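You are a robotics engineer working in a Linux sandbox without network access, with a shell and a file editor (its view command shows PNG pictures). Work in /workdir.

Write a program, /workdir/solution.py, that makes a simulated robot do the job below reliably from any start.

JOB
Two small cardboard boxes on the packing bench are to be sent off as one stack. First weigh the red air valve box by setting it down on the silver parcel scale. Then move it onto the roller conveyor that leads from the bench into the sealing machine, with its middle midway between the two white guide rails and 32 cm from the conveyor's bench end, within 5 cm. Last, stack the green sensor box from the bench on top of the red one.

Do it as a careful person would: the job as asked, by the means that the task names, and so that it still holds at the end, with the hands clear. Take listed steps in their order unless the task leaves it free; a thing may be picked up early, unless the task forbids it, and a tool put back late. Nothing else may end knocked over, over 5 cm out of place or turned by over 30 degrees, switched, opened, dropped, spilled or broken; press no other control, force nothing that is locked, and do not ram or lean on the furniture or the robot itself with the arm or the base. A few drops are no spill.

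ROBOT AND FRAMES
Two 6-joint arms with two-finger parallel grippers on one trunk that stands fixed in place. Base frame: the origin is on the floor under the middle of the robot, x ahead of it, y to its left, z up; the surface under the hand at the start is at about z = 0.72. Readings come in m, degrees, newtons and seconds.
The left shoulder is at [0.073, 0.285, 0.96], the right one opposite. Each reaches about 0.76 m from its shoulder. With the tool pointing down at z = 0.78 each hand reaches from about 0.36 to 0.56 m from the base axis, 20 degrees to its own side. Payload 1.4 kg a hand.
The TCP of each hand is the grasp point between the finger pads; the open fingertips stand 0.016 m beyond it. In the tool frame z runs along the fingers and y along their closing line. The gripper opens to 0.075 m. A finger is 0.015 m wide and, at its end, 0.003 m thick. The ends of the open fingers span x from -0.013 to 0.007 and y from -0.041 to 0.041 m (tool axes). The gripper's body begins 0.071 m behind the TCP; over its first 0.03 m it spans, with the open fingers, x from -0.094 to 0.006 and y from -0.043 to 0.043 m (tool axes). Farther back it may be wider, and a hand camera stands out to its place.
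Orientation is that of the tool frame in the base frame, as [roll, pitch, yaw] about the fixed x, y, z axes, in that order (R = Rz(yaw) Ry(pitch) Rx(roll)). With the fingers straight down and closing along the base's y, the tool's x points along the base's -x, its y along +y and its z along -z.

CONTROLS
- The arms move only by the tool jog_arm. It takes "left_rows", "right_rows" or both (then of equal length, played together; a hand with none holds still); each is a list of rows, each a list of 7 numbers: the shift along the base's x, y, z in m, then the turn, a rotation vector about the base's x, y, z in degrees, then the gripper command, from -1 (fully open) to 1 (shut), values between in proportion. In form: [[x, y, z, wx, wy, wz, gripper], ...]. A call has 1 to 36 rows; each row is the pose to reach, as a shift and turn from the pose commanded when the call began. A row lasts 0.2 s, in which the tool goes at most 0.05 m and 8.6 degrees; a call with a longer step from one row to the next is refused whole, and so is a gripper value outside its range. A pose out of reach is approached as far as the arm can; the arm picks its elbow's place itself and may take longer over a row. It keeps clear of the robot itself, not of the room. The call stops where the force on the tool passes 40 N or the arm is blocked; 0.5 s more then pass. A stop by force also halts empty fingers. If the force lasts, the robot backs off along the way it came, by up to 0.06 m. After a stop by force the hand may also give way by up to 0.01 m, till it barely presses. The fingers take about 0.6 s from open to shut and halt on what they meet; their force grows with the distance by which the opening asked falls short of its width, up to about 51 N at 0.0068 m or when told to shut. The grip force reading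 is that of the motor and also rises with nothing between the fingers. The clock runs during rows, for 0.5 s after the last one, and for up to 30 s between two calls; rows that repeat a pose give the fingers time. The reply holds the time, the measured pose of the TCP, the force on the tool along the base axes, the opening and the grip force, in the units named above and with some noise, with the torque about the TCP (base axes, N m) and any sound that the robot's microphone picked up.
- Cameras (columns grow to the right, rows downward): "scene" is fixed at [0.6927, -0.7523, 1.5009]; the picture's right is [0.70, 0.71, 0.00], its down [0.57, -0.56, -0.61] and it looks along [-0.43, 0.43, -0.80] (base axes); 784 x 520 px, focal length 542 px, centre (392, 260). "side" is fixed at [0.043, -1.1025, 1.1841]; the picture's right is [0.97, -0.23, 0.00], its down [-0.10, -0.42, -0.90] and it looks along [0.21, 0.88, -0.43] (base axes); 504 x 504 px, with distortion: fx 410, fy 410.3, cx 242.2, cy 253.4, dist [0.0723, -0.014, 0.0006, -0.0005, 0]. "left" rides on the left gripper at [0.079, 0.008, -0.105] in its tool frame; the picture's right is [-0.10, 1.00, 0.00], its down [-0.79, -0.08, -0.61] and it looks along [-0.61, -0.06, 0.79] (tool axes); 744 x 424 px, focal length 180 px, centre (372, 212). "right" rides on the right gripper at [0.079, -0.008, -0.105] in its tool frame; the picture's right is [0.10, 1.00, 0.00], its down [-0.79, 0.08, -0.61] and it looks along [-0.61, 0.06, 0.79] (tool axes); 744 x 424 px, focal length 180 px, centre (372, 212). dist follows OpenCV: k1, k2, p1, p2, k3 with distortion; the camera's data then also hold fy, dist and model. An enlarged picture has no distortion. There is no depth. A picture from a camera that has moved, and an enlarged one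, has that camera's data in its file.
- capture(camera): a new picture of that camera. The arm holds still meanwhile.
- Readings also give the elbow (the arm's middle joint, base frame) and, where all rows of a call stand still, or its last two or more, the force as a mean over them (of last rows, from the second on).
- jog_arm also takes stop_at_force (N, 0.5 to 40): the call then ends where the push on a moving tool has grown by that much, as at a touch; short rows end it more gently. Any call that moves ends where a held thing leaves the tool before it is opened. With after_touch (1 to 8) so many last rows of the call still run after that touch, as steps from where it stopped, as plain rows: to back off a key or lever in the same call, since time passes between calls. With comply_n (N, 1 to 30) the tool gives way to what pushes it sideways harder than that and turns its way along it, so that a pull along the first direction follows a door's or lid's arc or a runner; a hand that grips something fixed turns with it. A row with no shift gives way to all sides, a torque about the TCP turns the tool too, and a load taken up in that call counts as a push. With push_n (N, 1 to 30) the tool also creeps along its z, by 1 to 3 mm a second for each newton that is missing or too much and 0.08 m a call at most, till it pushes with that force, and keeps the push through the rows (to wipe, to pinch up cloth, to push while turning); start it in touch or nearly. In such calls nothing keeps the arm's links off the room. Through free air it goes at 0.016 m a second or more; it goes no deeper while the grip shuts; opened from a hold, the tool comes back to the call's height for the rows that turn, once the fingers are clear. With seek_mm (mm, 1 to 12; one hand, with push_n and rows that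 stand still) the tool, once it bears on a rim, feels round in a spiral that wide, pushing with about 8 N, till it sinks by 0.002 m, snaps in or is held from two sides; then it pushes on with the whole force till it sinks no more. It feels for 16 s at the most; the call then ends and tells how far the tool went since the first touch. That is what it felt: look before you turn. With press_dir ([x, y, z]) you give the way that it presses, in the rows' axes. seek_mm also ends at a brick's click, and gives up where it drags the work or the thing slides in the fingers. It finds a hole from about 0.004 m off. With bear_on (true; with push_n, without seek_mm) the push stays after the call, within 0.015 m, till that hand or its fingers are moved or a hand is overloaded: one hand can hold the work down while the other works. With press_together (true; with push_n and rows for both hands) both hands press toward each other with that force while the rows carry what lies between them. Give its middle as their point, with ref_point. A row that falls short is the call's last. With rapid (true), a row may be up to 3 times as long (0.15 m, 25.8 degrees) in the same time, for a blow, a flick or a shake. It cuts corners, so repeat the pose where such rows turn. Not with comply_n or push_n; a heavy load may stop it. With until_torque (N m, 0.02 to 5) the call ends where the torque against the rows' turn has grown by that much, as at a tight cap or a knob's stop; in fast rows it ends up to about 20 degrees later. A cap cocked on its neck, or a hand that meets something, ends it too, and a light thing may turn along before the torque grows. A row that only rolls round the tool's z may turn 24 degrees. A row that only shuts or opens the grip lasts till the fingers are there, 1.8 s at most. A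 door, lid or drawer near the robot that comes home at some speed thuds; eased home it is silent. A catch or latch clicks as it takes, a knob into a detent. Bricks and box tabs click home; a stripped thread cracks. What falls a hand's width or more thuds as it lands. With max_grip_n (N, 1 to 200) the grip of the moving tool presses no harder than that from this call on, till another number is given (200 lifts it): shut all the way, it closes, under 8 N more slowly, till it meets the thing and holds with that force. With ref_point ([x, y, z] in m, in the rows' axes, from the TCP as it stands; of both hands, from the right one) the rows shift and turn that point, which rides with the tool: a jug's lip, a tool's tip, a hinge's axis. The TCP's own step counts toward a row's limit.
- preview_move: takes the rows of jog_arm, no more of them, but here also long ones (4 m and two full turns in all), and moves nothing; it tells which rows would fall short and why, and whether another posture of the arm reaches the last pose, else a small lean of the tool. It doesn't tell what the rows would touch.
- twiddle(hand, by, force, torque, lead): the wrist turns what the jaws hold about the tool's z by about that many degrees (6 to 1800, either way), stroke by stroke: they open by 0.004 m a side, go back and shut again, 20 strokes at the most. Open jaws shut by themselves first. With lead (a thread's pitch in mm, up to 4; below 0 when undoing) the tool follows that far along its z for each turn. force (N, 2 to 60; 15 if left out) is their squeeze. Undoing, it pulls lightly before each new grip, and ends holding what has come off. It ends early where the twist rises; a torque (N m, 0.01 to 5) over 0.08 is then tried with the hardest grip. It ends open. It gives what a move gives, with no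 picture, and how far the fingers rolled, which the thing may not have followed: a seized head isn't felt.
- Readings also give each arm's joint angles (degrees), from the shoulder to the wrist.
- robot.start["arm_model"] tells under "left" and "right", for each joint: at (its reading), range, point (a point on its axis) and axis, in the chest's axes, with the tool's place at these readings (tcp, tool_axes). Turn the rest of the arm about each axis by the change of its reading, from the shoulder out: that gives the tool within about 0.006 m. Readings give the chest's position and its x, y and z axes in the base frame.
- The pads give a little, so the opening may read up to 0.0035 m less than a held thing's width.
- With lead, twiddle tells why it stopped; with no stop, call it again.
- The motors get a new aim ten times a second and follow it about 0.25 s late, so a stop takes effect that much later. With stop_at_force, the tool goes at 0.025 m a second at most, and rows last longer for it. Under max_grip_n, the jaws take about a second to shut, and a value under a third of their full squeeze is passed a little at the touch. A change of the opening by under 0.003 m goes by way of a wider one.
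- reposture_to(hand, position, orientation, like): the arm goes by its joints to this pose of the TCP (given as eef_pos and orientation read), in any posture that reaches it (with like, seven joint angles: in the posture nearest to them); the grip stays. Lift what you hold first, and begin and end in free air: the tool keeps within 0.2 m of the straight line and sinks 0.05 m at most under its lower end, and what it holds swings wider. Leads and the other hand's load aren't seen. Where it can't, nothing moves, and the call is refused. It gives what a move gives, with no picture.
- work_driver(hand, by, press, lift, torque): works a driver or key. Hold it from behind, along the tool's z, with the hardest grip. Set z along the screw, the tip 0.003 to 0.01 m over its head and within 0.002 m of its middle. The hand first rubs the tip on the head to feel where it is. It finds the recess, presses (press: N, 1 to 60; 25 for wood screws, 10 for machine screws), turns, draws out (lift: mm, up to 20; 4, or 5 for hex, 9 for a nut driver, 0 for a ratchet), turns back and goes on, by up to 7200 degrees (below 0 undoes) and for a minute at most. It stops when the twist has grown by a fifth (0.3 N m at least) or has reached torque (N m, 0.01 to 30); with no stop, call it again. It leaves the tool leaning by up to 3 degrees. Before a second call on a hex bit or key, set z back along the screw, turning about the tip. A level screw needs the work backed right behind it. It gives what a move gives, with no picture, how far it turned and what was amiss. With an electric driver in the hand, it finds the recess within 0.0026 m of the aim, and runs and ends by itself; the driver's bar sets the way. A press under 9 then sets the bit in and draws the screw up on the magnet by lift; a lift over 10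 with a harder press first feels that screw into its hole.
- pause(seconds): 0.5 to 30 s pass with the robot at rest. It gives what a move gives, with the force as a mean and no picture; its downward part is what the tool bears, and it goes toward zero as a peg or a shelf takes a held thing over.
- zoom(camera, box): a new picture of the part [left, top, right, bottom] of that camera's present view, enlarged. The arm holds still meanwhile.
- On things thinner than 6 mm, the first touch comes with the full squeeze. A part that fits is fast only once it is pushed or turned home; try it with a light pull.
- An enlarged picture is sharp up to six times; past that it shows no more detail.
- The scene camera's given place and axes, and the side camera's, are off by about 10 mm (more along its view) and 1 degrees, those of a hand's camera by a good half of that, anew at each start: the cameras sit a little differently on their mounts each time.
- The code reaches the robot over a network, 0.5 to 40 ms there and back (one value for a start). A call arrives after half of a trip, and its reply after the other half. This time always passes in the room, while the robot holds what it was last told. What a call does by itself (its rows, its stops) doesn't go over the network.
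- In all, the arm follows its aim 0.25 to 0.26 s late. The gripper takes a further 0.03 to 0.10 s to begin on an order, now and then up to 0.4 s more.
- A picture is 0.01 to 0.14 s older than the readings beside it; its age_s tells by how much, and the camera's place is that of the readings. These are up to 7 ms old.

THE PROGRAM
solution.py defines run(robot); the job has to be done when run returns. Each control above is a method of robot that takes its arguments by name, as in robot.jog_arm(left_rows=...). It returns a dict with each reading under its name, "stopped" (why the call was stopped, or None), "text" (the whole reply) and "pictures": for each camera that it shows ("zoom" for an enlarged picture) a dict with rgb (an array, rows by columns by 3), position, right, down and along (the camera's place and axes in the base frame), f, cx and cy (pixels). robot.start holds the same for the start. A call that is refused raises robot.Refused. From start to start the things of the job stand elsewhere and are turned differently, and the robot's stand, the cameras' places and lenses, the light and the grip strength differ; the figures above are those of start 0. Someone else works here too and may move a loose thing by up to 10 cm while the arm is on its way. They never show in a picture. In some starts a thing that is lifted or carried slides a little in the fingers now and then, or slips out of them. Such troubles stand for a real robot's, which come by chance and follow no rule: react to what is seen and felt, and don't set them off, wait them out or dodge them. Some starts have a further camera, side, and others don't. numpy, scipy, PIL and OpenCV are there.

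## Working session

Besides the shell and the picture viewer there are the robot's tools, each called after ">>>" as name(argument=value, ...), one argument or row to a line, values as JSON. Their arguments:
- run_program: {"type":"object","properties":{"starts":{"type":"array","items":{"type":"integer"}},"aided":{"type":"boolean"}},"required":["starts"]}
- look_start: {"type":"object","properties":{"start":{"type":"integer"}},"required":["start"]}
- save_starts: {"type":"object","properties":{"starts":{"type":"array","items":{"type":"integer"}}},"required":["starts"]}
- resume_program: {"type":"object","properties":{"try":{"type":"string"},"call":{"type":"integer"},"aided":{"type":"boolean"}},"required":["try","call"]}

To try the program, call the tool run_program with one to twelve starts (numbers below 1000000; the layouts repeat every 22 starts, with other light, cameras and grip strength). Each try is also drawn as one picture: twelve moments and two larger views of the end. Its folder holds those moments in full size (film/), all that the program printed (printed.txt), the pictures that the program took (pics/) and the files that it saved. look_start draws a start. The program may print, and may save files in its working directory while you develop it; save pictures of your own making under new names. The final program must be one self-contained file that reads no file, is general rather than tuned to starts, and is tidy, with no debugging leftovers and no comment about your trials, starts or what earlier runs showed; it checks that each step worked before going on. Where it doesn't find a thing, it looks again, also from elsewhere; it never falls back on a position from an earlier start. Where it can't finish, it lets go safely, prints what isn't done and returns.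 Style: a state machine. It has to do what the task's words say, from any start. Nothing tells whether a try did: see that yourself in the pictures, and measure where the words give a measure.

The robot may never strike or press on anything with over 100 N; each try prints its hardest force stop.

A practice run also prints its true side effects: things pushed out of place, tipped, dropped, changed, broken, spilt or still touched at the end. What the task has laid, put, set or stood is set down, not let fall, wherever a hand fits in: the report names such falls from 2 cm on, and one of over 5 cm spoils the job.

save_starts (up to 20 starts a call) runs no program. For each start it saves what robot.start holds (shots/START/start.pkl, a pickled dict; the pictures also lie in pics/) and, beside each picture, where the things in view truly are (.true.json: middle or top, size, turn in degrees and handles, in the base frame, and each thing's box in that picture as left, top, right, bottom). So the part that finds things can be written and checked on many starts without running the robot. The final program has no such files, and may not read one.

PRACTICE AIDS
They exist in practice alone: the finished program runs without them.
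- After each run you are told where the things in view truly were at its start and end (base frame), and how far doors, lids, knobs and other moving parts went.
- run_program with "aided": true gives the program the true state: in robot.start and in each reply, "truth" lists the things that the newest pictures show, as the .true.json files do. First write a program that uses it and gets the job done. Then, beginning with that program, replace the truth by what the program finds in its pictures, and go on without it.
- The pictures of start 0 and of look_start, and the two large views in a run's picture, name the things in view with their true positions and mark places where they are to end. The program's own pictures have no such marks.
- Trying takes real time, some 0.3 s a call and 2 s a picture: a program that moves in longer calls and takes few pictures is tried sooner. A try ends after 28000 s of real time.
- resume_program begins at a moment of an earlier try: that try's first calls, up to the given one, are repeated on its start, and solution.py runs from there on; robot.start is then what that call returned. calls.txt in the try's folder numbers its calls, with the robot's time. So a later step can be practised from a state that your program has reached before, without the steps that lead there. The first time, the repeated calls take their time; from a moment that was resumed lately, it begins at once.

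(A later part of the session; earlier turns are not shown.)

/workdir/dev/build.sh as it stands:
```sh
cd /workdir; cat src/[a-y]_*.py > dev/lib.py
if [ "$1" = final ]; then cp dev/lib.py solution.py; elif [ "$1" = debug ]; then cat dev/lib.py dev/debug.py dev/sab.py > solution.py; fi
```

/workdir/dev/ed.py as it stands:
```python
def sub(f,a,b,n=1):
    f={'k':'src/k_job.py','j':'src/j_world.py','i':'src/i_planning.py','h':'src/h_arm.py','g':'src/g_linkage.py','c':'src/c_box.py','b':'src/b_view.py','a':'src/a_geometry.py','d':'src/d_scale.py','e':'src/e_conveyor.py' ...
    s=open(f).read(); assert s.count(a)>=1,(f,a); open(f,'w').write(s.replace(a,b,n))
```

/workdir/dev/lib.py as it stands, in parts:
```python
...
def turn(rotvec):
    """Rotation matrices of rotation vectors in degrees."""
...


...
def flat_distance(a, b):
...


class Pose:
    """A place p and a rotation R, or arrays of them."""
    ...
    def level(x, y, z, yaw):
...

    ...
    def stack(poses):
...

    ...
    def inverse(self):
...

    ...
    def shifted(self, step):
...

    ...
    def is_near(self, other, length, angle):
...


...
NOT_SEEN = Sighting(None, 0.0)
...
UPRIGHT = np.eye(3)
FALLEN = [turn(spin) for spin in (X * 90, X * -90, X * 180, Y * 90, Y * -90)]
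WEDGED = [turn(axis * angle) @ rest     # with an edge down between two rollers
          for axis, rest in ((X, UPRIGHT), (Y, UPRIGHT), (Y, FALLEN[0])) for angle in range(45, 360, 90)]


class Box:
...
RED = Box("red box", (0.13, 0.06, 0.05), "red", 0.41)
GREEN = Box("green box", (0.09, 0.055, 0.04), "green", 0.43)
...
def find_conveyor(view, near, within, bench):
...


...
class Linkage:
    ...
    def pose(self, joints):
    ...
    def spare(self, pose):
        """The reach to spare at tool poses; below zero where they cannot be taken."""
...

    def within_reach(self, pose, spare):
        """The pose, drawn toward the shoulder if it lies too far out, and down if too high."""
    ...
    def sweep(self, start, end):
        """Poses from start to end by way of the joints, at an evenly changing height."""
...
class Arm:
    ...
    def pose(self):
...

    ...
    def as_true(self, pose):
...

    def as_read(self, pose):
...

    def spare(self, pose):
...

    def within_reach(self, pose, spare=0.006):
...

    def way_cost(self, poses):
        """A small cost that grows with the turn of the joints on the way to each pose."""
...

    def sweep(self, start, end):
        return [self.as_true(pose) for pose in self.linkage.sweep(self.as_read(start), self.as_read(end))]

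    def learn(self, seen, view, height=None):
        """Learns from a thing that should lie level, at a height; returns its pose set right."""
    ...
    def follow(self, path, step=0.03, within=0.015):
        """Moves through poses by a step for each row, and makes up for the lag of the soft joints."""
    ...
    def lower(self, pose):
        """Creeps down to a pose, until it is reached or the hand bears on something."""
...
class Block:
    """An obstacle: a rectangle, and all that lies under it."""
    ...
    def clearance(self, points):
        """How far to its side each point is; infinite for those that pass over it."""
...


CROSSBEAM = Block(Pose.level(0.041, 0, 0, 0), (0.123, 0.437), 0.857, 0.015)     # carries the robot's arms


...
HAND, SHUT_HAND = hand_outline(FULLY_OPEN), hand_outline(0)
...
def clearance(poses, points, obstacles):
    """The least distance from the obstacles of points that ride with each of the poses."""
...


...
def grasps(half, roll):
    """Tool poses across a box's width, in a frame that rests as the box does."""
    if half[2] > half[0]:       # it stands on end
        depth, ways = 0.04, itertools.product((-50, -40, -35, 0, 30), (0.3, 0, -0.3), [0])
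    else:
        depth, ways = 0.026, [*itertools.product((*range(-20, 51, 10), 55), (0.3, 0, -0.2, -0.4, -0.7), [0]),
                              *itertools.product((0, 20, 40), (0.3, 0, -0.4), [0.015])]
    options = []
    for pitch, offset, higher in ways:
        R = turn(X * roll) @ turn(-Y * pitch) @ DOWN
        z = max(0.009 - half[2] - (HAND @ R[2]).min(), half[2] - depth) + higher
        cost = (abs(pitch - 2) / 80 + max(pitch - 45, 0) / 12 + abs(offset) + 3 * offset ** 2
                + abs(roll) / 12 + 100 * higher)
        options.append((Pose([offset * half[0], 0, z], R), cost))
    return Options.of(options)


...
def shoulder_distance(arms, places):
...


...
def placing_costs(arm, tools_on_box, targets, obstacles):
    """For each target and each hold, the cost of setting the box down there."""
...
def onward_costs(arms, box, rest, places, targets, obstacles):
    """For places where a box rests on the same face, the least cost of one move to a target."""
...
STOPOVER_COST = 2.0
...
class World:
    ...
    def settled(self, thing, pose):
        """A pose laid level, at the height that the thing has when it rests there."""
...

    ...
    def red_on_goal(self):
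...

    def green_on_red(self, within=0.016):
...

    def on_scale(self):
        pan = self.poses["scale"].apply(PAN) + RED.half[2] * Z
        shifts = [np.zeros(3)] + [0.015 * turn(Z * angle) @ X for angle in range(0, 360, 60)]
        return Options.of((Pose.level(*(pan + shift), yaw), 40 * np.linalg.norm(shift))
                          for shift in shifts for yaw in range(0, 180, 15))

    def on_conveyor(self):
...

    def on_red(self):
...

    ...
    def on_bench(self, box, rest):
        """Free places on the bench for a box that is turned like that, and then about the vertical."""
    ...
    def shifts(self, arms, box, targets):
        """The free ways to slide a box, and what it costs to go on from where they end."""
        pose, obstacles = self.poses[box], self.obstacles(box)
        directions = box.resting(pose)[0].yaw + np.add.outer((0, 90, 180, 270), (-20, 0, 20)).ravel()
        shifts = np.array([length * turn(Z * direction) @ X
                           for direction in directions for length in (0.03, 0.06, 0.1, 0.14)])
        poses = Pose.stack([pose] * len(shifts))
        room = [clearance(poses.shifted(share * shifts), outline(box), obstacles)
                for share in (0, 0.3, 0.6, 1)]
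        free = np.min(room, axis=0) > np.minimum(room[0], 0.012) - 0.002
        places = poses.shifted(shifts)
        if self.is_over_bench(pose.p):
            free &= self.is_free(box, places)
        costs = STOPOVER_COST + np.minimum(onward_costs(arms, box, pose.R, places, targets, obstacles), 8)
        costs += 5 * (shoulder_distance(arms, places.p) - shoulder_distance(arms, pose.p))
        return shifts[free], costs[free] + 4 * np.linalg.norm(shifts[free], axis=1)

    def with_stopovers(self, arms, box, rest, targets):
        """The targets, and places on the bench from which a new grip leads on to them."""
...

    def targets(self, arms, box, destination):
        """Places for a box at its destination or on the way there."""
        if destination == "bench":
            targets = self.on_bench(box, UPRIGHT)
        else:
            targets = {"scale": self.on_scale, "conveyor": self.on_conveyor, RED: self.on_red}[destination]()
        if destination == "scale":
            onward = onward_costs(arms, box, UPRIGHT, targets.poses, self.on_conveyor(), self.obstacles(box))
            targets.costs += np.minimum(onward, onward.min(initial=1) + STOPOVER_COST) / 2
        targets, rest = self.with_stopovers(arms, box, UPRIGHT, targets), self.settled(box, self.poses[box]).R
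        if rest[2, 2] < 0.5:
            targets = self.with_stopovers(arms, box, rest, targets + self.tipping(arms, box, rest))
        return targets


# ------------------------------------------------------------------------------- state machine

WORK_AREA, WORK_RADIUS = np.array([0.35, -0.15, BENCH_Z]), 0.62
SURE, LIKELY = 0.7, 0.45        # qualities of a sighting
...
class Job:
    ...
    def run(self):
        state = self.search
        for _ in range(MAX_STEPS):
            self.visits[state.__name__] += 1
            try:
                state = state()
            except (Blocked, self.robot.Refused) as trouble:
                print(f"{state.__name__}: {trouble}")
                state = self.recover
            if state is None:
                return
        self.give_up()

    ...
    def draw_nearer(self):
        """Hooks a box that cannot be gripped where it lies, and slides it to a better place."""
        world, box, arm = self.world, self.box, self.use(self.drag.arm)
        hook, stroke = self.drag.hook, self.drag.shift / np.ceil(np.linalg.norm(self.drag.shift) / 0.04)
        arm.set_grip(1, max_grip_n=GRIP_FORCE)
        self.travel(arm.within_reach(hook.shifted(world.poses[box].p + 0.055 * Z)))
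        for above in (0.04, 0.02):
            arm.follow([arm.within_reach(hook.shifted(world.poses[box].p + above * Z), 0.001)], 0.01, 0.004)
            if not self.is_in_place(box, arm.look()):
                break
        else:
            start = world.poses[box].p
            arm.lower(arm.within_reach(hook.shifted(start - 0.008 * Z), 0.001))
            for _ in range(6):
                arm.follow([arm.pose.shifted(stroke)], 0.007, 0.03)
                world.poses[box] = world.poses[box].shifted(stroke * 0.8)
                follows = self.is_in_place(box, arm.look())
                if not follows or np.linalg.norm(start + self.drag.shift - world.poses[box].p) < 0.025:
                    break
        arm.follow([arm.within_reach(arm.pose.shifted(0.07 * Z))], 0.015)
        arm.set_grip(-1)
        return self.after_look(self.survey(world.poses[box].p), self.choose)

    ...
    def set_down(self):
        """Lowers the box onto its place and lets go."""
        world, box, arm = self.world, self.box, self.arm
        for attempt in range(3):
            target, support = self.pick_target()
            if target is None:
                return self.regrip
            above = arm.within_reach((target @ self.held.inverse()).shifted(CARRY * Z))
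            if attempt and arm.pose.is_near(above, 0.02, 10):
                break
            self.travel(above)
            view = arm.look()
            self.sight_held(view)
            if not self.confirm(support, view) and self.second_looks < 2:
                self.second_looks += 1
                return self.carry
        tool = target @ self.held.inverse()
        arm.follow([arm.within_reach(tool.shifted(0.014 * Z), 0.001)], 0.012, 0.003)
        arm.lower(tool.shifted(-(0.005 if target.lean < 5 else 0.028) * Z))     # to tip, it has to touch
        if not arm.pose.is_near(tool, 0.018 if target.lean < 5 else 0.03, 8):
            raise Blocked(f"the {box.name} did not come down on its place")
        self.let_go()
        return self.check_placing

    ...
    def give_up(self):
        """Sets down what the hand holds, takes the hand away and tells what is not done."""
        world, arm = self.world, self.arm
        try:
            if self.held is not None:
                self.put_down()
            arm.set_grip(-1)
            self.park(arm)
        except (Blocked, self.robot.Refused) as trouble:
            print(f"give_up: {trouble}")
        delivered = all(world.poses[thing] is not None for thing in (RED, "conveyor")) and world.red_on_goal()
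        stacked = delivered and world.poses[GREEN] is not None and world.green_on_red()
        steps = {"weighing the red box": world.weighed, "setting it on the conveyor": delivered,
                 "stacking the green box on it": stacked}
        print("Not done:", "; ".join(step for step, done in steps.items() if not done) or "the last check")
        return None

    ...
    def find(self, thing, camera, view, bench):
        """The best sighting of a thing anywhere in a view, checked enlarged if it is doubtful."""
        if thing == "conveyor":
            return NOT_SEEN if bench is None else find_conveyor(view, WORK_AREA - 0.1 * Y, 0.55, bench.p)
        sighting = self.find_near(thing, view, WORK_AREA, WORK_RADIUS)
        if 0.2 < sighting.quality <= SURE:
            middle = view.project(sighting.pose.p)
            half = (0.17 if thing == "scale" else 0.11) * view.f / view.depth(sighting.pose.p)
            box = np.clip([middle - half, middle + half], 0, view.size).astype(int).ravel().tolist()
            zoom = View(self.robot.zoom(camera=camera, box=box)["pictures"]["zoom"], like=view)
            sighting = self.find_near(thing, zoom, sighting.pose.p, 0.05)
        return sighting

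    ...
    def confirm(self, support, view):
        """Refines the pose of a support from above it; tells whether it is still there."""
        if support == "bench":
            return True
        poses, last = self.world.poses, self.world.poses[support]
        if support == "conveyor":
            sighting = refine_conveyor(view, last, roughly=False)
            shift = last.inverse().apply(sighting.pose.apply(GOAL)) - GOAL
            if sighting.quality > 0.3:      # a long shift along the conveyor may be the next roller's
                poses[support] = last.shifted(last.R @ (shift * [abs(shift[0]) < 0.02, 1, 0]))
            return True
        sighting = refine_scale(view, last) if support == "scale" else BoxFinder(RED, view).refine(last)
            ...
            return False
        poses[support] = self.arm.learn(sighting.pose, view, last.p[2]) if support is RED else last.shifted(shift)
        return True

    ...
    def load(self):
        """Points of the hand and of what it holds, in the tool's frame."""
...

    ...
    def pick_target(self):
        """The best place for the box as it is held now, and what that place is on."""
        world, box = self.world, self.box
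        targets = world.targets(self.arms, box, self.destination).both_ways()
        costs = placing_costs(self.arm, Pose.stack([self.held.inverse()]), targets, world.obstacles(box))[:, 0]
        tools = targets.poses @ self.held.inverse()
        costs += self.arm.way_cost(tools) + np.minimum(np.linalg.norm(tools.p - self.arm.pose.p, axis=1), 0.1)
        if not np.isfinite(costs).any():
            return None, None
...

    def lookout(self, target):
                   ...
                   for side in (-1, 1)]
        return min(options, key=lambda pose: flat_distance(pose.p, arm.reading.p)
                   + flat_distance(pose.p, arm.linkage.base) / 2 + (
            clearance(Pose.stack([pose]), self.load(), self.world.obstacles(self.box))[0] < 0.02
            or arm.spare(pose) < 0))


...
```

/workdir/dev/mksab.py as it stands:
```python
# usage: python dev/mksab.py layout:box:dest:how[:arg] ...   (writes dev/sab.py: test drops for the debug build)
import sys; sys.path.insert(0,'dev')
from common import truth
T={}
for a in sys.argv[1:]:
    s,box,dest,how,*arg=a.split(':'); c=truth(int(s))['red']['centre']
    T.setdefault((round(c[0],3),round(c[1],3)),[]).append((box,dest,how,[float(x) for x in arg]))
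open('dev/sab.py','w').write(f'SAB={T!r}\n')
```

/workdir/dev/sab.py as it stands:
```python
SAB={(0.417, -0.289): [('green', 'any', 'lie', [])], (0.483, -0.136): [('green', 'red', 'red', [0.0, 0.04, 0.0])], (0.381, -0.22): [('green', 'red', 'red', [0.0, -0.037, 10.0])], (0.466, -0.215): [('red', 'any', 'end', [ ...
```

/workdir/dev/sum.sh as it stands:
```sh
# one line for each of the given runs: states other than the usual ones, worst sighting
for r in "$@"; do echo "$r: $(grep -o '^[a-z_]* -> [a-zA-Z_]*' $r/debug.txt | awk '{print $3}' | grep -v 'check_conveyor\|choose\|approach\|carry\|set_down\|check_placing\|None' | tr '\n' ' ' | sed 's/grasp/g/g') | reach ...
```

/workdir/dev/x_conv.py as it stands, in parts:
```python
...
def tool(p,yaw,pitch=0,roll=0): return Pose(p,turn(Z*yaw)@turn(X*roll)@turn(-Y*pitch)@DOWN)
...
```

```bash
cd /workdir; cp -r src src_v3pre; python - <<'E'
import sys; sys.path.insert(0,'dev')
from ed import sub
sub('c','''WEDGED = [turn(axis * angle) @ rest     # with an edge down between two rollers
          for axis, rest in ((X, UPRIGHT), (Y, UPRIGHT), (Y, FALLEN[0])) for angle in range(45, 360, 90)]
''','''WEDGED = [turn(axis * angle) @ rest     # with an edge down between two rollers
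          for axis, rest in ((X, UPRIGHT), (Y, UPRIGHT), (Y, FALLEN[0]))
          for angle in range(45, 360, 90)]
''')
sub('h','''        return [self.as_true(pose) for pose in self.linkage.sweep(self.as_read(start), self.as_read(end))]
''','''        path = self.linkage.sweep(self.as_read(start), self.as_read(end))
        return [self.as_true(pose) for pose in path]
''')
sub('i','''CROSSBEAM = Block(Pose.level(0.041, 0, 0, 0), (0.123, 0.437), 0.857, 0.015)     # carries the robot's arms
''','''# The part of the robot that carries its arms.
CROSSBEAM = Block(Pose.level(0.041, 0, 0, 0), (0.123, 0.437), 0.857, 0.015)
''')
sub('i','''        depth, ways = 0.026, [*itertools.product((*range(-20, 51, 10), 55), (0.3, 0, -0.2, -0.4, -0.7), [0]),
                              *itertools.product((0, 20, 40), (0.3, 0, -0.4), [0.015])]
''','''        deep = itertools.product((*range(-20, 51, 10), 55), (0.3, 0, -0.2, -0.4, -0.7), [0])
        shallow = itertools.product((0, 20, 40), (0.3, 0, -0.4), [0.015])
        depth, ways = 0.026, [*deep, *shallow]
''')
sub('j','''        costs = STOPOVER_COST + np.minimum(onward_costs(arms, box, pose.R, places, targets, obstacles), 8)
        costs += 5 * (shoulder_distance(arms, places.p) - shoulder_distance(arms, pose.p))
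''','''        onward = onward_costs(arms, box, pose.R, places, targets, obstacles)
        farther = shoulder_distance(arms, places.p) - shoulder_distance(arms, pose.p)
        costs = STOPOVER_COST + np.minimum(onward, 8) + 5 * farther
''')
sub('j','''        if destination == "bench":
            targets = self.on_bench(box, UPRIGHT)
        else:
            targets = {"scale": self.on_scale, "conveyor": self.on_conveyor, RED: self.on_red}[destination]()
        if destination == "scale":
            onward = onward_costs(arms, box, UPRIGHT, targets.poses, self.on_conveyor(), self.obstacles(box))
            targets.costs += np.minimum(onward, onward.min(initial=1) + STOPOVER_COST) / 2
        targets, rest = self.with_stopovers(arms, box, UPRIGHT, targets), self.settled(box, self.poses[box]).R
        if rest[2, 2] < 0.5:
''','''        if destination == "scale":
            targets, obstacles = self.on_scale(), self.obstacles(box)
            onward = onward_costs(arms, box, UPRIGHT, targets.poses, self.on_conveyor(), obstacles)
            targets.costs += np.minimum(onward, onward.min(initial=1) + STOPOVER_COST) / 2
        elif destination == "conveyor":
            targets = self.on_conveyor()
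        else:
            targets = self.on_red() if destination is RED else self.on_bench(box, UPRIGHT)
        targets = self.with_stopovers(arms, box, UPRIGHT, targets)
        rest = self.settled(box, self.poses[box]).R
        if rest[2, 2] < 0.5:
''')
sub('k','''            arm.follow([arm.within_reach(hook.shifted(world.poses[box].p + above * Z), 0.001)], 0.01, 0.004)
''','''            tool = hook.shifted(world.poses[box].p + above * Z)
            arm.follow([arm.within_reach(tool, 0.001)], 0.01, 0.004)
''')
sub('k','''        arm.lower(tool.shifted(-(0.005 if target.lean < 5 else 0.028) * Z))     # to tip, it has to touch
        if not arm.pose.is_near(tool, 0.018 if target.lean < 5 else 0.03, 8):
''','''        beyond, within = (0.005, 0.018) if target.lean < 5 else (0.028, 0.03)   # to tip, it must touch
        arm.lower(tool.shifted(-beyond * Z))
        if not arm.pose.is_near(tool, within, 8):
''')
sub('k','''        delivered = all(world.poses[thing] is not None for thing in (RED, "conveyor")) and world.red_on_goal()
        stacked = delivered and world.poses[GREEN] is not None and world.green_on_red()
        steps = {"weighing the red box": world.weighed, "setting it on the conveyor": delivered,
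                 "stacking the green box on it": stacked}
        print("Not done:", "; ".join(step for step, done in steps.items() if not done) or "the last check")
''','''        print("Not done:", "; ".join(world.steps_left()) or "the last check")
''')
sub('j','''    def on_scale(self):
''','''    def steps_left(self):
        known = {thing for thing, pose in self.poses.items() if pose is not None}
        delivered = {RED, "conveyor"} <= known and self.red_on_goal()
        stacked = delivered and GREEN in known and self.green_on_red()
        steps = {"weighing the red box": self.weighed, "setting it on the conveyor": delivered,
                 "stacking the green box on it": stacked}
        return [step for step, done in steps.items() if not done]

    def on_scale(self):
''')
sub('k','''        if thing == "conveyor":
            return NOT_SEEN if bench is None else find_conveyor(view, WORK_AREA - 0.1 * Y, 0.55, bench.p)
''','''        if thing == "conveyor":
            return find_conveyor(view, WORK_AREA - 0.1 * Y, 0.55, bench.p) if bench else NOT_SEEN
''')
sub('k','''        poses[support] = self.arm.learn(sighting.pose, view, last.p[2]) if support is RED else last.shifted(shift)
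''','''        if support is RED:
            poses[support] = self.arm.learn(sighting.pose, view, last.p[2])
        else:
            poses[support] = last.shifted(shift)
''')
sub('k','''        costs = placing_costs(self.arm, Pose.stack([self.held.inverse()]), targets, world.obstacles(box))[:, 0]
        tools = targets.poses @ self.held.inverse()
        costs += self.arm.way_cost(tools) + np.minimum(np.linalg.norm(tools.p - self.arm.pose.p, axis=1), 0.1)
''','''        hold = self.held.inverse()
        costs = placing_costs(arm, Pose.stack([hold]), targets, world.obstacles(box))[:, 0]
        tools = targets.poses @ hold
        costs += arm.way_cost(tools) + np.minimum(np.linalg.norm(tools.p - arm.pose.p, axis=1), 0.1)
''')
sub('k','''        """The best place for the box as it is held now, and what that place is on."""
        world, box = self.world, self.box
''','''        """The best place for the box as it is held now, and what that place is on."""
        world, box, arm = self.world, self.box, self.arm
''')
sub('k','''        return min(options, key=lambda pose: flat_distance(pose.p, arm.reading.p)
                   + flat_distance(pose.p, arm.linkage.base) / 2 + (
            clearance(Pose.stack([pose]), self.load(), self.world.obstacles(self.box))[0] < 0.02
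            or arm.spare(pose) < 0))
''','''
        def cost(pose):
            room = clearance(pose, self.load(), self.world.obstacles(self.box))
            way = flat_distance(pose.p, arm.reading.p) + flat_distance(pose.p, arm.linkage.base) / 2
            return way + (room < 0.02 or arm.spare(pose) < 0)

        return min(options, key=cost)
''')
sub('k','''            except (Blocked, self.robot.Refused) as trouble:
                print(f"{state.__name__}: {trouble}")
                state = self.recover
''','''            except (Blocked, self.robot.Refused, ValueError, cv2.error) as trouble:
                print(f"{state.__name__}: {trouble}")
                state = self.recover
''')
E
sh dev/build.sh; awk 'length>104 {print FILENAME":"FNR": "length": "$0}' src/*.py; awk 'length>100' dev/lib.py | wc -l; python -c "
import sys; sys.path.insert(0,'dev')
from lib import *
p=Pose.level(0.3,0,0.8,0); print(bool(p), clearance(p,HAND,[CROSSBEAM]), clearance(Pose.stack([p]),HAND,[CROSSBEAM]))"; grep -n "ON_END" -r src dev/*.py | grep -v lib.py
```

```text
38
True 0.04199999999999998 [0.042]
```

```bash
cd /workdir; python dev/mksab.py 7:green:red:red:0:0.04:0 11:green:red:red:0:-0.037:10 0:green:red:conv:-0.13:0:85 3:green:red:conv:-0.16:0.03:30 10:green:red:red:0.07:0:0 21:red:conveyor:conv:-0.19:0:80; sh dev/build.sh debug; cat dev/sab.py
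```

```text
SAB={(0.483, -0.136): [('green', 'red', 'red', [0.0, 0.04, 0.0])], (0.381, -0.22): [('green', 'red', 'red', [0.0, -0.037, 10.0])], (0.392, -0.288): [('green', 'red', 'conv', [-0.13, 0.0, 85.0])], (0.444, 0.148): [('green', 'red', 'conv', [-0.16, 0.03, 30.0])], (0.478, -0.267): [('green', 'red', 'red', [0.07, 0.0, 0.0])], (0.461, -0.155): [('red', 'conveyor', 'conv', [-0.19, 0.0, 80.0])]}
```

>>> run_program(
  starts=[7,11,0,3,10,21],
  aided=true,
)

```text
start 7: the program ran to its end; ended at 189 s after 137 calls; force stops 0; side effects: none; picture: runs/026_start7/film.png
truly, at the start (base frame, m): parts pack middle [0.483, -0.136, 0.747], turned -10.0 degrees; parcel scale pan top [0.462, -0.451, 0.74], turned 90.0 degrees; infeed conveyor top [0.025, -0.537, 0.72], turned 90.0 degrees; parts pack middle [0.437, -0.256, 0.742], turned 17.0 degrees; measuring jug middle [0.45, 0.18, 0.794], turned 70.0 degrees; spray bottle trigger middle [0.596, 0.557, 0.947], turned to -0.0 degrees (shut 0.0, open 20.0); pen pot middle [0.43, 0.59, 0.771], turned 90.0 degrees; parcel scale middle [0.48, -0.451, 0.731], turned 90.0 degrees; first infeed roller middle [0.308, -0.568, 0.698], turned to 0.0 degrees (shut 0.0, open 360.0); second infeed roller middle [0.247, -0.568, 0.698], turned to 0.0 degrees (shut 0.0, open 360.0); third infeed roller middle [0.185, -0.568, 0.698], turned to 0.0 degrees (shut 0.0, open 360.0); dispatch card middle [0.635, 0.35, 0.723], turned 86.0 degrees; spray bottle middle [0.63, 0.57, 0.857], turned 20.0 degrees; fourth infeed roller middle [0.124, -0.568, 0.698], turned to 0.0 degrees (shut 0.0, open 360.0); parcel scale tare button middle [0.566, -0.396, 0.741], slid to -0.0 (shut 0.0, open 0.002); fifth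 infeed roller middle [0.062, -0.568, 0.698], turned to 0.0 degrees (shut 0.0, open 360.0)
truly, at the end (base frame, m): parts pack middle [0.029, -0.531, 0.745], turned 0.0 degrees; parcel scale pan top [0.462, -0.451, 0.74], turned 90.0 degrees; infeed conveyor top [0.025, -0.537, 0.72], turned 90.0 degrees; parts pack middle [0.03, -0.533, 0.79], turned 0.0 degrees; pen pot middle [0.43, 0.59, 0.771], turned 90.0 degrees; parcel scale middle [0.48, -0.451, 0.731], turned 90.0 degrees; measuring jug middle [0.45, 0.18, 0.794], turned 70.0 degrees; spray bottle trigger middle [0.596, 0.557, 0.947], turned to -0.0 degrees (shut 0.0, open 20.0); parcel scale tare button middle [0.566, -0.396, 0.741], slid to -0.0 (shut 0.0, open 0.002); second infeed roller middle [0.247, -0.568, 0.698], turned to 0.0 degrees (shut 0.0, open 360.0); first infeed roller middle [0.308, -0.568, 0.698], turned to 0.0 degrees (shut 0.0, open 360.0); third infeed roller middle [0.185, -0.568, 0.698], turned to 0.0 degrees (shut 0.0, open 360.0); fourth infeed roller middle [0.124, -0.568, 0.698], turned to 0.0 degrees (shut 0.0, open 360.0); spray bottle middle [0.63, 0.57, 0.857], turned 20.0 degrees
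truly, parts that move: spray bottle trigger turns from 0 (shut) to 20 (open) degrees: -0 at the start, -0 to -0 on the way, -0 at the end; first infeed roller turns from 0 (shut) to 360 (open) degrees: 0 at the start, 0 to 0 on the way, 0 at the end; second infeed roller turns from 0 (shut) to 360 (open) degrees: 0 at the start, 0 to 0 on the way, 0 at the end; third infeed roller turns from 0 (shut) to 360 (open) degrees: 0 at the start, 0 to 0 on the way, 0 at the end; fourth infeed roller turns from 0 (shut) to 360 (open) degrees: 0 at the start, 0 to 0 on the way, 0 at the end; parcel scale tare button slides from 0 (shut) to 2 (open) mm: -0 at the start, -0 to -0 on the way, -0 at the end; fifth infeed roller turns from 0 (shut) to 360 (open) degrees: 0 at the start, 0 to 0 on the way, 0 at the end; sixth infeed roller turns from 0 (shut) to 360 (open) degrees: 0 at the start, 0 to 0 on the way, 0 at the end
The red box is weighed.
carry: stopped in row 10 (right hand): the held thing left the tool; the commanded pose is now the measured one
The green box has left the hand.
Done: the red box is weighed and lies on the conveyor, with the green box on top.

start 11: the program ran to its end; ended at 582 s after 338 calls; force stops 1, the hardest at 40 N; side effects: none; picture: runs/026_start11/film.png
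truly, at the start (base frame, m): parts pack middle [0.381, -0.22, 0.747], turned 98.0 degrees; parcel scale pan top [0.426, -0.5, 0.74], turned 90.0 degrees; infeed conveyor top [0.025, -0.537, 0.72], turned 90.0 degrees; parts pack middle [0.542, -0.262, 0.742], turned 35.0 degrees; measuring jug middle [0.45, 0.18, 0.794], turned 70.0 degrees; parcel scale middle [0.444, -0.5, 0.731], turned 90.0 degrees; parcel scale tare button middle [0.53, -0.445, 0.741], slid to -0.0 (shut 0.0, open 0.002); first infeed roller middle [0.308, -0.568, 0.698], turned to 0.0 degrees (shut 0.0, open 360.0); second infeed roller middle [0.247, -0.568, 0.698], turned to 0.0 degrees (shut 0.0, open 360.0); third infeed roller middle [0.185, -0.568, 0.698], turned to 0.0 degrees (shut 0.0, open 360.0); fourth infeed roller middle [0.124, -0.568, 0.698], turned to 0.0 degrees (shut 0.0, open 360.0); fifth infeed roller middle [0.062, -0.568, 0.698], turned to 0.0 degrees (shut 0.0, open 360.0); sixth infeed roller middle [0.001, -0.568, 0.698], turned to 0.0 degrees (shut 0.0, open 360.0)
truly, at the end (base frame, m): parts pack middle [0.032, -0.542, 0.745], turned -1.0 degrees; parcel scale pan top [0.426, -0.5, 0.74], turned 90.0 degrees; infeed conveyor top [0.025, -0.537, 0.72], turned 90.0 degrees; parts pack middle [0.03, -0.542, 0.79], turned 179.0 degrees; pen pot middle [0.43, 0.59, 0.771], turned 90.0 degrees; measuring jug middle [0.45, 0.18, 0.794], turned 70.0 degrees; parcel scale middle [0.444, -0.5, 0.731], turned 90.0 degrees; spray bottle trigger middle [0.596, 0.557, 0.947], turned to -0.0 degrees (shut 0.0, open 20.0); parcel scale tare button middle [0.53, -0.445, 0.741], slid to -0.0 (shut 0.0, open 0.002); first infeed roller middle [0.308, -0.568, 0.698], turned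 to 0.0 degrees (shut 0.0, open 360.0); second infeed roller middle [0.247, -0.568, 0.698], turned to 0.0 degrees (shut 0.0, open 360.0); third infeed roller middle [0.185, -0.568, 0.698], turned to 0.0 degrees (shut 0.0, open 360.0); fourth infeed roller middle [0.124, -0.568, 0.698], turned to 0.1 degrees (shut 0.0, open 360.0)
truly, parts that move: parcel scale tare button slides from 0 (shut) to 2 (open) mm: -0 at the start, -0 to -0 on the way, -0 at the end; first infeed roller turns from 0 (shut) to 360 (open) degrees: 0 at the start, 0 to 0 on the way, 0 at the end; second infeed roller turns from 0 (shut) to 360 (open) degrees: 0 at the start, 0 to 0 on the way, 0 at the end; third infeed roller turns from 0 (shut) to 360 (open) degrees: 0 at the start, 0 to 0 on the way, 0 at the end; fourth infeed roller turns from 0 (shut) to 360 (open) degrees: 0 at the start, 0 to 0.1 on the way, 0.1 at the end; fifth infeed roller turns from 0 (shut) to 360 (open) degrees: 0 at the start, 0 to 0 on the way, -0 at the end; sixth infeed roller turns from 0 (shut) to 360 (open) degrees: 0 at the start, 0 to 0 on the way, -0 at the end; spray bottle trigger turns from 0 (shut) to 20 (open) degrees: -0 at the start, -0 to -0 on the way, -0 at the end
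The red box is weighed.
carry: test drop
The green box has left the hand.
Done: the red box is weighed and lies on the conveyor, with the green box on top.

start 0: the program ran to its end; ended at 136 s after 100 calls; force stops 0; side effects: none; picture: runs/026_start0/film.png
truly, at the start (base frame, m): parts pack middle [0.392, -0.288, 0.747], turned 16.0 degrees; parcel scale pan top [0.462, -0.533, 0.74], turned 90.0 degrees; infeed conveyor top [0.025, -0.536, 0.72], turned 90.0 degrees; parts pack middle [0.614, -0.358, 0.742], turned -100.0 degrees; first infeed roller middle [0.308, -0.568, 0.698], turned to 0.0 degrees (shut 0.0, open 360.0); second infeed roller middle [0.247, -0.568, 0.698], turned to 0.0 degrees (shut 0.0, open 360.0); parcel scale middle [0.48, -0.533, 0.731], turned 90.0 degrees; measuring jug middle [0.45, 0.18, 0.794], turned 70.0 degrees; third infeed roller middle [0.185, -0.568, 0.698], turned to 0.0 degrees (shut 0.0, open 360.0); fourth infeed roller middle [0.124, -0.568, 0.698], turned to 0.0 degrees (shut 0.0, open 360.0); parcel scale tare button middle [0.566, -0.478, 0.741], slid to -0.0 (shut 0.0, open 0.002); fifth infeed roller middle [0.062, -0.568, 0.698], turned to 0.0 degrees (shut 0.0, open 360.0); sixth infeed roller middle [0.001, -0.568, 0.698], turned to 0.0 degrees (shut 0.0, open 360.0)
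truly, at the end (base frame, m): parts pack middle [0.029, -0.543, 0.745], turned 0.0 degrees; parcel scale pan top [0.462, -0.533, 0.74], turned 90.0 degrees; infeed conveyor top [0.025, -0.536, 0.72], turned 90.0 degrees; parts pack middle [0.031, -0.547, 0.79], turned -179.0 degrees; pen pot middle [0.43, 0.59, 0.771], turned 90.0 degrees; measuring jug middle [0.45, 0.18, 0.794], turned 70.0 degrees; spray bottle trigger middle [0.595, 0.558, 0.947], turned to -0.0 degrees (shut 0.0, open 20.0); first infeed roller middle [0.308, -0.568, 0.698], turned to 0.0 degrees (shut 0.0, open 360.0); second infeed roller middle [0.247, -0.568, 0.698], turned to 0.0 degrees (shut 0.0, open 360.0); parcel scale middle [0.48, -0.533, 0.731], turned 90.0 degrees; third infeed roller middle [0.185, -0.568, 0.698], turned to -0.0 degrees (shut 0.0, open 360.0); parcel scale tare button middle [0.566, -0.478, 0.741], slid to -0.0 (shut 0.0, open 0.002); fourth infeed roller middle [0.124, -0.568, 0.698], turned to 0.0 degrees (shut 0.0, open 360.0)
truly, parts that move: first infeed roller turns from 0 (shut) to 360 (open) degrees: 0 at the start, 0 to 0 on the way, 0 at the end; second infeed roller turns from 0 (shut) to 360 (open) degrees: 0 at the start, 0 to 0 on the way, 0 at the end; third infeed roller turns from 0 (shut) to 360 (open) degrees: 0 at the start, 0 to 0 on the way, -0 at the end; fourth infeed roller turns from 0 (shut) to 360 (open) degrees: 0 at the start, 0 to 0 on the way, 0 at the end; parcel scale tare button slides from 0 (shut) to 2 (open) mm: -0 at the start, -0 to -0 on the way, -0 at the end; fifth infeed roller turns from 0 (shut) to 360 (open) degrees: 0 at the start, 0 to 0 on the way, 0 at the end; sixth infeed roller turns from 0 (shut) to 360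 (open) degrees: 0 at the start, 0 to 0 on the way, 0 at the end; spray bottle trigger turns from 0 (shut) to 20 (open) degrees: -0 at the start, -0 to -0 on the way, -0 at the end
The red box is weighed.
carry: test drop
The green box has left the hand.
Done: the red box is weighed and lies on the conveyor, with the green box on top.

start 3: the program ran to its end; ended at 176 s after 131 calls; force stops 0; side effects: none; picture: runs/026_start3/film.png
truly, at the start (base frame, m): parts pack middle [0.444, 0.148, 0.747], turned -39.0 degrees; parcel scale pan top [0.599, 0.054, 0.74], turned 135.0 degrees; infeed conveyor top [0.362, -0.326, 0.72], turned 135.0 degrees; parts pack middle [0.535, 0.346, 0.742], turned -147.0 degrees; measuring jug middle [0.192, 0.521, 0.794], turned 148.0 degrees; fourth infeed roller middle [0.454, -0.279, 0.698], turned to 0.0 degrees (shut 0.0, open 360.0); third infeed roller middle [0.497, -0.235, 0.698], turned to 0.0 degrees (shut 0.0, open 360.0); fifth infeed roller middle [0.41, -0.322, 0.698], turned to 0.0 degrees (shut 0.0, open 360.0); second infeed roller middle [0.541, -0.192, 0.698], turned to 0.0 degrees (shut 0.0, open 360.0); parcel scale tare button middle [0.634, 0.167, 0.741], slid to -0.0 (shut 0.0, open 0.002); sixth infeed roller middle [0.367, -0.366, 0.698], turned to 0.0 degrees (shut 0.0, open 360.0); plain side flap of box a-twelve middle [0.626, 0.52, 1.025], turned to -5.0 degrees (shut 90.0, open -10.0); parcel scale middle [0.612, 0.067, 0.731], turned 135.0 degrees; first infeed roller middle [0.584, -0.148, 0.698], turned to 0.0 degrees (shut 0.0, open 360.0); seventh infeed roller middle [0.323, -0.409, 0.698], turned to 0.0 degrees (shut 0.0, open 360.0)
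truly, at the end (base frame, m): parts pack middle [0.366, -0.319, 0.745], turned 44.0 degrees; parcel scale pan top [0.599, 0.054, 0.74], turned 135.0 degrees; infeed conveyor top [0.362, -0.326, 0.72], turned 135.0 degrees; parts pack middle [0.364, -0.321, 0.79], turned 44.0 degrees; measuring jug middle [0.192, 0.521, 0.794], turned 148.0 degrees; sixth infeed roller middle [0.367, -0.366, 0.698], turned to 0.0 degrees (shut 0.0, open 360.0); seventh infeed roller middle [0.323, -0.409, 0.698], turned to 0.0 degrees (shut 0.0, open 360.0); fifth infeed roller middle [0.41, -0.322, 0.698], turned to -0.1 degrees (shut 0.0, open 360.0); eighth infeed roller middle [0.28, -0.453, 0.698], turned to 0.0 degrees (shut 0.0, open 360.0); fourth infeed roller middle [0.454, -0.279, 0.698], turned to 0.0 degrees (shut 0.0, open 360.0); ninth infeed roller middle [0.236, -0.496, 0.698], turned to 0.0 degrees (shut 0.0, open 360.0); third infeed roller middle [0.497, -0.235, 0.698], turned to 0.0 degrees (shut 0.0, open 360.0); plain side flap of box a-twelve middle [0.626, 0.52, 1.025], turned to -5.0 degrees (shut 90.0, open -10.0); tenth infeed roller middle [0.193, -0.54, 0.698], turned to 0.0 degrees (shut 0.0, open 360.0); second infeed roller middle [0.541, -0.192, 0.698], turned to 0.0 degrees (shut 0.0, open 360.0); dispatch card middle [0.166, 0.732, 0.723], turned 131.0 degrees
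truly, parts that move: fourth infeed roller turns from 0 (shut) to 360 (open) degrees: 0 at the start, 0 to 0 on the way, 0 at the end; third infeed roller turns from 0 (shut) to 360 (open) degrees: 0 at the start, 0 to 0 on the way, 0 at the end; fifth infeed roller turns from 0 (shut) to 360 (open) degrees: 0 at the start, -0.1 to 0 on the way, -0.1 at the end; second infeed roller turns from 0 (shut) to 360 (open) degrees: 0 at the start, 0 to 0 on the way, 0 at the end; parcel scale tare button slides from 0 (shut) to 2 (open) mm: -0 at the start, -0 to -0 on the way, -0 at the end; sixth infeed roller turns from 0 (shut) to 360 (open) degrees: 0 at the start, 0 to 0 on the way, 0 at the end; plain side flap of box a-twelve turns from 90 (shut) to -10 (open) degrees: -5 at the start, -5 to -5 on the way, -5 at the end; first infeed roller turns from 0 (shut) to 360 (open) degrees: 0 at the start, 0 to 0 on the way, 0 at the end
The red box is weighed.
carry: the arm fell short
Done: the red box is weighed and lies on the conveyor, with the green box on top.

start 10: the program ran to its end; ended at 203 s after 156 calls; force stops 0; side effects: none; picture: runs/026_start10/film.png
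truly, at the start (base frame, m): parts pack middle [0.478, -0.267, 0.747], turned -65.0 degrees; parcel scale pan top [0.562, -0.457, 0.74], turned 90.0 degrees; infeed conveyor top [0.125, -0.537, 0.72], turned 90.0 degrees; parts pack middle [0.661, -0.25, 0.742], turned -166.0 degrees; measuring jug middle [0.55, 0.18, 0.794], turned 70.0 degrees; third infeed roller middle [0.285, -0.568, 0.698], turned to 0.0 degrees (shut 0.0, open 360.0); fourth infeed roller middle [0.224, -0.568, 0.698], turned to 0.0 degrees (shut 0.0, open 360.0); second infeed roller middle [0.347, -0.568, 0.698], turned to 0.0 degrees (shut 0.0, open 360.0); fifth infeed roller middle [0.162, -0.568, 0.698], turned to 0.0 degrees (shut 0.0, open 360.0); first infeed roller middle [0.408, -0.568, 0.698], turned to 0.0 degrees (shut 0.0, open 360.0); sixth infeed roller middle [0.101, -0.568, 0.698], turned to 0.0 degrees (shut 0.0, open 360.0); parcel scale middle [0.58, -0.457, 0.731], turned 90.0 degrees; seventh infeed roller middle [0.039, -0.568, 0.698], turned to 0.0 degrees (shut 0.0, open 360.0)
truly, at the end (base frame, m): parts pack middle [0.132, -0.535, 0.745], turned -1.0 degrees; parcel scale pan top [0.562, -0.457, 0.74], turned 90.0 degrees; infeed conveyor top [0.125, -0.537, 0.72], turned 90.0 degrees; parts pack middle [0.132, -0.537, 0.79], turned 0.0 degrees; third infeed roller middle [0.285, -0.568, 0.698], turned to -0.0 degrees (shut 0.0, open 360.0); pen pot middle [0.53, 0.59, 0.771], turned 90.0 degrees; fourth infeed roller middle [0.224, -0.568, 0.698], turned to -1.8 degrees (shut 0.0, open 360.0); second infeed roller middle [0.347, -0.568, 0.698], turned to 1.2 degrees (shut 0.0, open 360.0); fifth infeed roller middle [0.162, -0.568, 0.698], turned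 to -0.0 degrees (shut 0.0, open 360.0); first infeed roller middle [0.408, -0.568, 0.698], turned to 0.0 degrees (shut 0.0, open 360.0); measuring jug middle [0.55, 0.18, 0.794], turned 70.0 degrees; parcel scale middle [0.58, -0.457, 0.731], turned 90.0 degrees; sixth infeed roller middle [0.101, -0.568, 0.698], turned to 0.0 degrees (shut 0.0, open 360.0)
truly, parts that move: third infeed roller turns from 0 (shut) to 360 (open) degrees: 0 at the start, 0 to 0 on the way, -0 at the end; fourth infeed roller turns from 0 (shut) to 360 (open) degrees: 0 at the start, -1.8 to 0 on the way, -1.8 at the end; second infeed roller turns from 0 (shut) to 360 (open) degrees: 0 at the start, 0 to 1.2 on the way, 1.2 at the end; fifth infeed roller turns from 0 (shut) to 360 (open) degrees: 0 at the start, 0 to 0 on the way, -0 at the end; first infeed roller turns from 0 (shut) to 360 (open) degrees: 0 at the start, 0 to 0 on the way, 0 at the end; sixth infeed roller turns from 0 (shut) to 360 (open) degrees: 0 at the start, 0 to 0 on the way, 0 at the end; seventh infeed roller turns from 0 (shut) to 360 (open) degrees: 0 at the start, 0 to 0 on the way, 0 at the end; eighth infeed roller turns from 0 (shut) to 360 (open) degrees: 0 at the start, 0 to 0 on the way, 0 at the end
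The red box is weighed.
carry: test drop
The green box has left the hand.
Done: the red box is weighed and lies on the conveyor, with the green box on top.

start 21: the program ran to its end; ended at 150 s after 114 calls; force stops 0; side effects: none; picture: runs/026_start21/film.png
truly, at the start (base frame, m): parts pack middle [0.461, -0.155, 0.747], turned 66.0 degrees; parcel scale pan top [0.512, -0.498, 0.74], turned 90.0 degrees; infeed conveyor top [0.075, -0.586, 0.72], turned 90.0 degrees; parts pack middle [0.673, -0.198, 0.742], turned -28.0 degrees; pen pot middle [0.48, 0.54, 0.771], turned 90.0 degrees; spray bottle trigger middle [0.646, 0.507, 0.947], turned to -0.0 degrees (shut 0.0, open 20.0); measuring jug middle [0.5, 0.13, 0.794], turned 70.0 degrees; spray bottle middle [0.68, 0.52, 0.857], turned 20.0 degrees; dispatch card middle [0.685, 0.3, 0.723], turned 86.0 degrees; parcel scale middle [0.53, -0.498, 0.731], turned 90.0 degrees; parcel scale tare button middle [0.616, -0.443, 0.741], slid to -0.0 (shut 0.0, open 0.002); second infeed roller middle [0.297, -0.618, 0.698], turned to 0.0 degrees (shut 0.0, open 360.0); first infeed roller middle [0.358, -0.618, 0.698], turned to 0.0 degrees (shut 0.0, open 360.0); third infeed roller middle [0.235, -0.618, 0.698], turned to 0.0 degrees (shut 0.0, open 360.0); fourth infeed roller middle [0.174, -0.618, 0.698], turned to 0.0 degrees (shut 0.0, open 360.0)
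truly, at the end (base frame, m): parts pack middle [0.081, -0.583, 0.745], turned 176.0 degrees; parcel scale pan top [0.512, -0.498, 0.74], turned 90.0 degrees; infeed conveyor top [0.075, -0.586, 0.72], turned 90.0 degrees; parts pack middle [0.085, -0.578, 0.79], turned 175.0 degrees; pen pot middle [0.48, 0.54, 0.771], turned 90.0 degrees; spray bottle trigger middle [0.646, 0.507, 0.947], turned to -0.0 degrees (shut 0.0, open 20.0); parcel scale middle [0.53, -0.498, 0.731], turned 90.0 degrees; measuring jug middle [0.5, 0.13, 0.794], turned 70.0 degrees; second infeed roller middle [0.297, -0.618, 0.698], turned to 0.0 degrees (shut 0.0, open 360.0); third infeed roller middle [0.235, -0.618, 0.698], turned to 0.0 degrees (shut 0.0, open 360.0); first infeed roller middle [0.358, -0.618, 0.698], turned to 0.0 degrees (shut 0.0, open 360.0); parcel scale tare button middle [0.616, -0.443, 0.741], slid to -0.0 (shut 0.0, open 0.002); fourth infeed roller middle [0.174, -0.618, 0.698], turned to 0.1 degrees (shut 0.0, open 360.0)
truly, parts that move: spray bottle trigger turns from 0 (shut) to 20 (open) degrees: -0 at the start, -0 to -0 on the way, -0 at the end; parcel scale tare button slides from 0 (shut) to 2 (open) mm: -0 at the start, -0 to -0 on the way, -0 at the end; second infeed roller turns from 0 (shut) to 360 (open) degrees: 0 at the start, 0 to 0 on the way, 0 at the end; first infeed roller turns from 0 (shut) to 360 (open) degrees: 0 at the start, 0 to 0 on the way, 0 at the end; third infeed roller turns from 0 (shut) to 360 (open) degrees: 0 at the start, 0 to 0 on the way, 0 at the end; fourth infeed roller turns from 0 (shut) to 360 (open) degrees: 0 at the start, 0 to 0.1 on the way, 0.1 at the end; fifth infeed roller turns from 0 (shut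) to 360 (open) degrees: 0 at the start, 0 to 0 on the way, -0 at the end; sixth infeed roller turns from 0 (shut) to 360 (open) degrees: 0 at the start, 0 to 0 on the way, -0 at the end
The red box is weighed.
carry: test drop
The red box has left the hand.
Done: the red box is weighed and lies on the conveyor, with the green box on top.
```

```bash
cd /workdir; sh dev/sum.sh runs/026_*; grep -n -B6 -A8 "stopped" runs/026_start11/debug.txt | cut -c1-190 | head -60; echo; grep -n -B8 -A3 "^recover" runs/026_start3/debug.txt | cut -c1-190
```

```text
runs/026_start0: g g g look_again g finish  | reach: 0 | confirm: 0.86 0.34 0.38 0.99 
runs/026_start10: g g g g look_again search g g g finish  | reach: 0 | confirm: 0.82 0.61 0.99 
runs/026_start11: g g g look_again draw_nearer draw_nearer draw_nearer draw_nearer draw_nearer draw_nearer draw_nearer draw_nearer draw_nearer look_again search draw_nearer draw_nearer draw_nearer g g g finish  | reach: 0 | confirm: 0.96 0.41 0.99 
runs/026_start21: g g look_again g g finish  | reach: 0 | confirm: 0.94 0.96 0.57 0.59 0.99 
runs/026_start3: g look_again search g g g g finish  | reach: 2 | confirm: 0.93 0.69 0.98 
runs/026_start7: g g g g look_again g g finish  | reach: 0 | confirm: 1.0 0.31 0.97 
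450-   held [-2.6 -0.1 33.4] [ 84.6  36.5 -37.4] q [93. 93.]
451-   target [ 534.6 -272.1  749.5] 30 bench
452-    #285 jog r 2 p [ 515.2 -283.3  798.6] F [-1.5 -0.4  1.5] o 39.8 27.0  
453-    #286 jog r 1 p [ 510.6 -284.7  787.5] F [-0.2  0.   1.1] o 39.8 27.0  
454-    #287 jog r 11 p [ 530.1 -281.9  776.6] F [-3.1  0.4  9.1] o 39.8 29.8  
455-    #288 jog r 9 p [ 533.7 -281.   772.8] F [-7.9 -0.4 16.2] o 39.8 29.2  
456:    #289 jog r 3 p [ 522.6 -283.2  751.9] F [-0.2  0.4  0.3] o 74.6 0.1 stopped in row 1 (right hand): the force on the tool passed its limit at 40 N (the readings are from after the sto
457-    #290 jog r 7 p [ 484.8 -306.2  838.5] F [ 5.6 -1.4 -3.1] o 74.6 0.1  ['stops so far:1, the hardest at 40 N']
458-set_down -> check_placing 
459-    #292 look 89 r fq0.99
460-   sight True green [ 553.9 -267.4  749.5] y32 l90u[ 0. -1. -0.] err[-0.1  1.6  0.5] 1.8 tl90 q [99.6 99.6] tilt [0.9 5.4 0. ] sag 9.9
461-check_placing -> choose 
462-choose -> approach 
463-    #293 jog r 5 p [ 535.8 -279.2  876.3] F [-4.5 -0.7 -0.7] o 74.6 0.0  ['stops so far:1, the hardest at 40 N']
464-    #294 look 90 r fq0.99

129-    #75 jog l 3 p [537.1 347.2 747.2] F [-6.1 -1.5  0.7] o 54.7 30.1  
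130-    #76 jog l 3 p [531.4 347.2 773.6] F [ 2.9  0.  -3.3] o 54.7 30.4  
131-    #77 jog l 1 p [536.7 347.9 789.6] F [ 0.4 -0.7 -3.4] o 54.7 30.4  
132-    #78 look 21 l fq0.99
133-   held [-1.1 -0.1  3.4] [ 0.   9.8 -0.3] q [99. 99.]
134-grasp -> carry 
135-    #79 jog l 26 p [ 402.6 -101.8  829.4] F [ 0.4  0.5 -0.2] o 54.7 31.1  ["left hand out of reach, approa:row 25 (row 25: the arm can't take that pose from this posture; short by 0.012 
136-    #80 jog l 3 p [ 402.4 -101.9  829.4] F [ 0.4  0.  -0.2] o 54.7 30.4  ["left hand out of reach, approa:row 1 (row 1: the arm can't take that pose from this posture; short by 0.034 m a
137:recover -> carry 
138-   target [417.2 162.7 742. ] 75 bench
139-carry -> set_down 
140-   target [417.2 162.7 742. ] 75 bench
```

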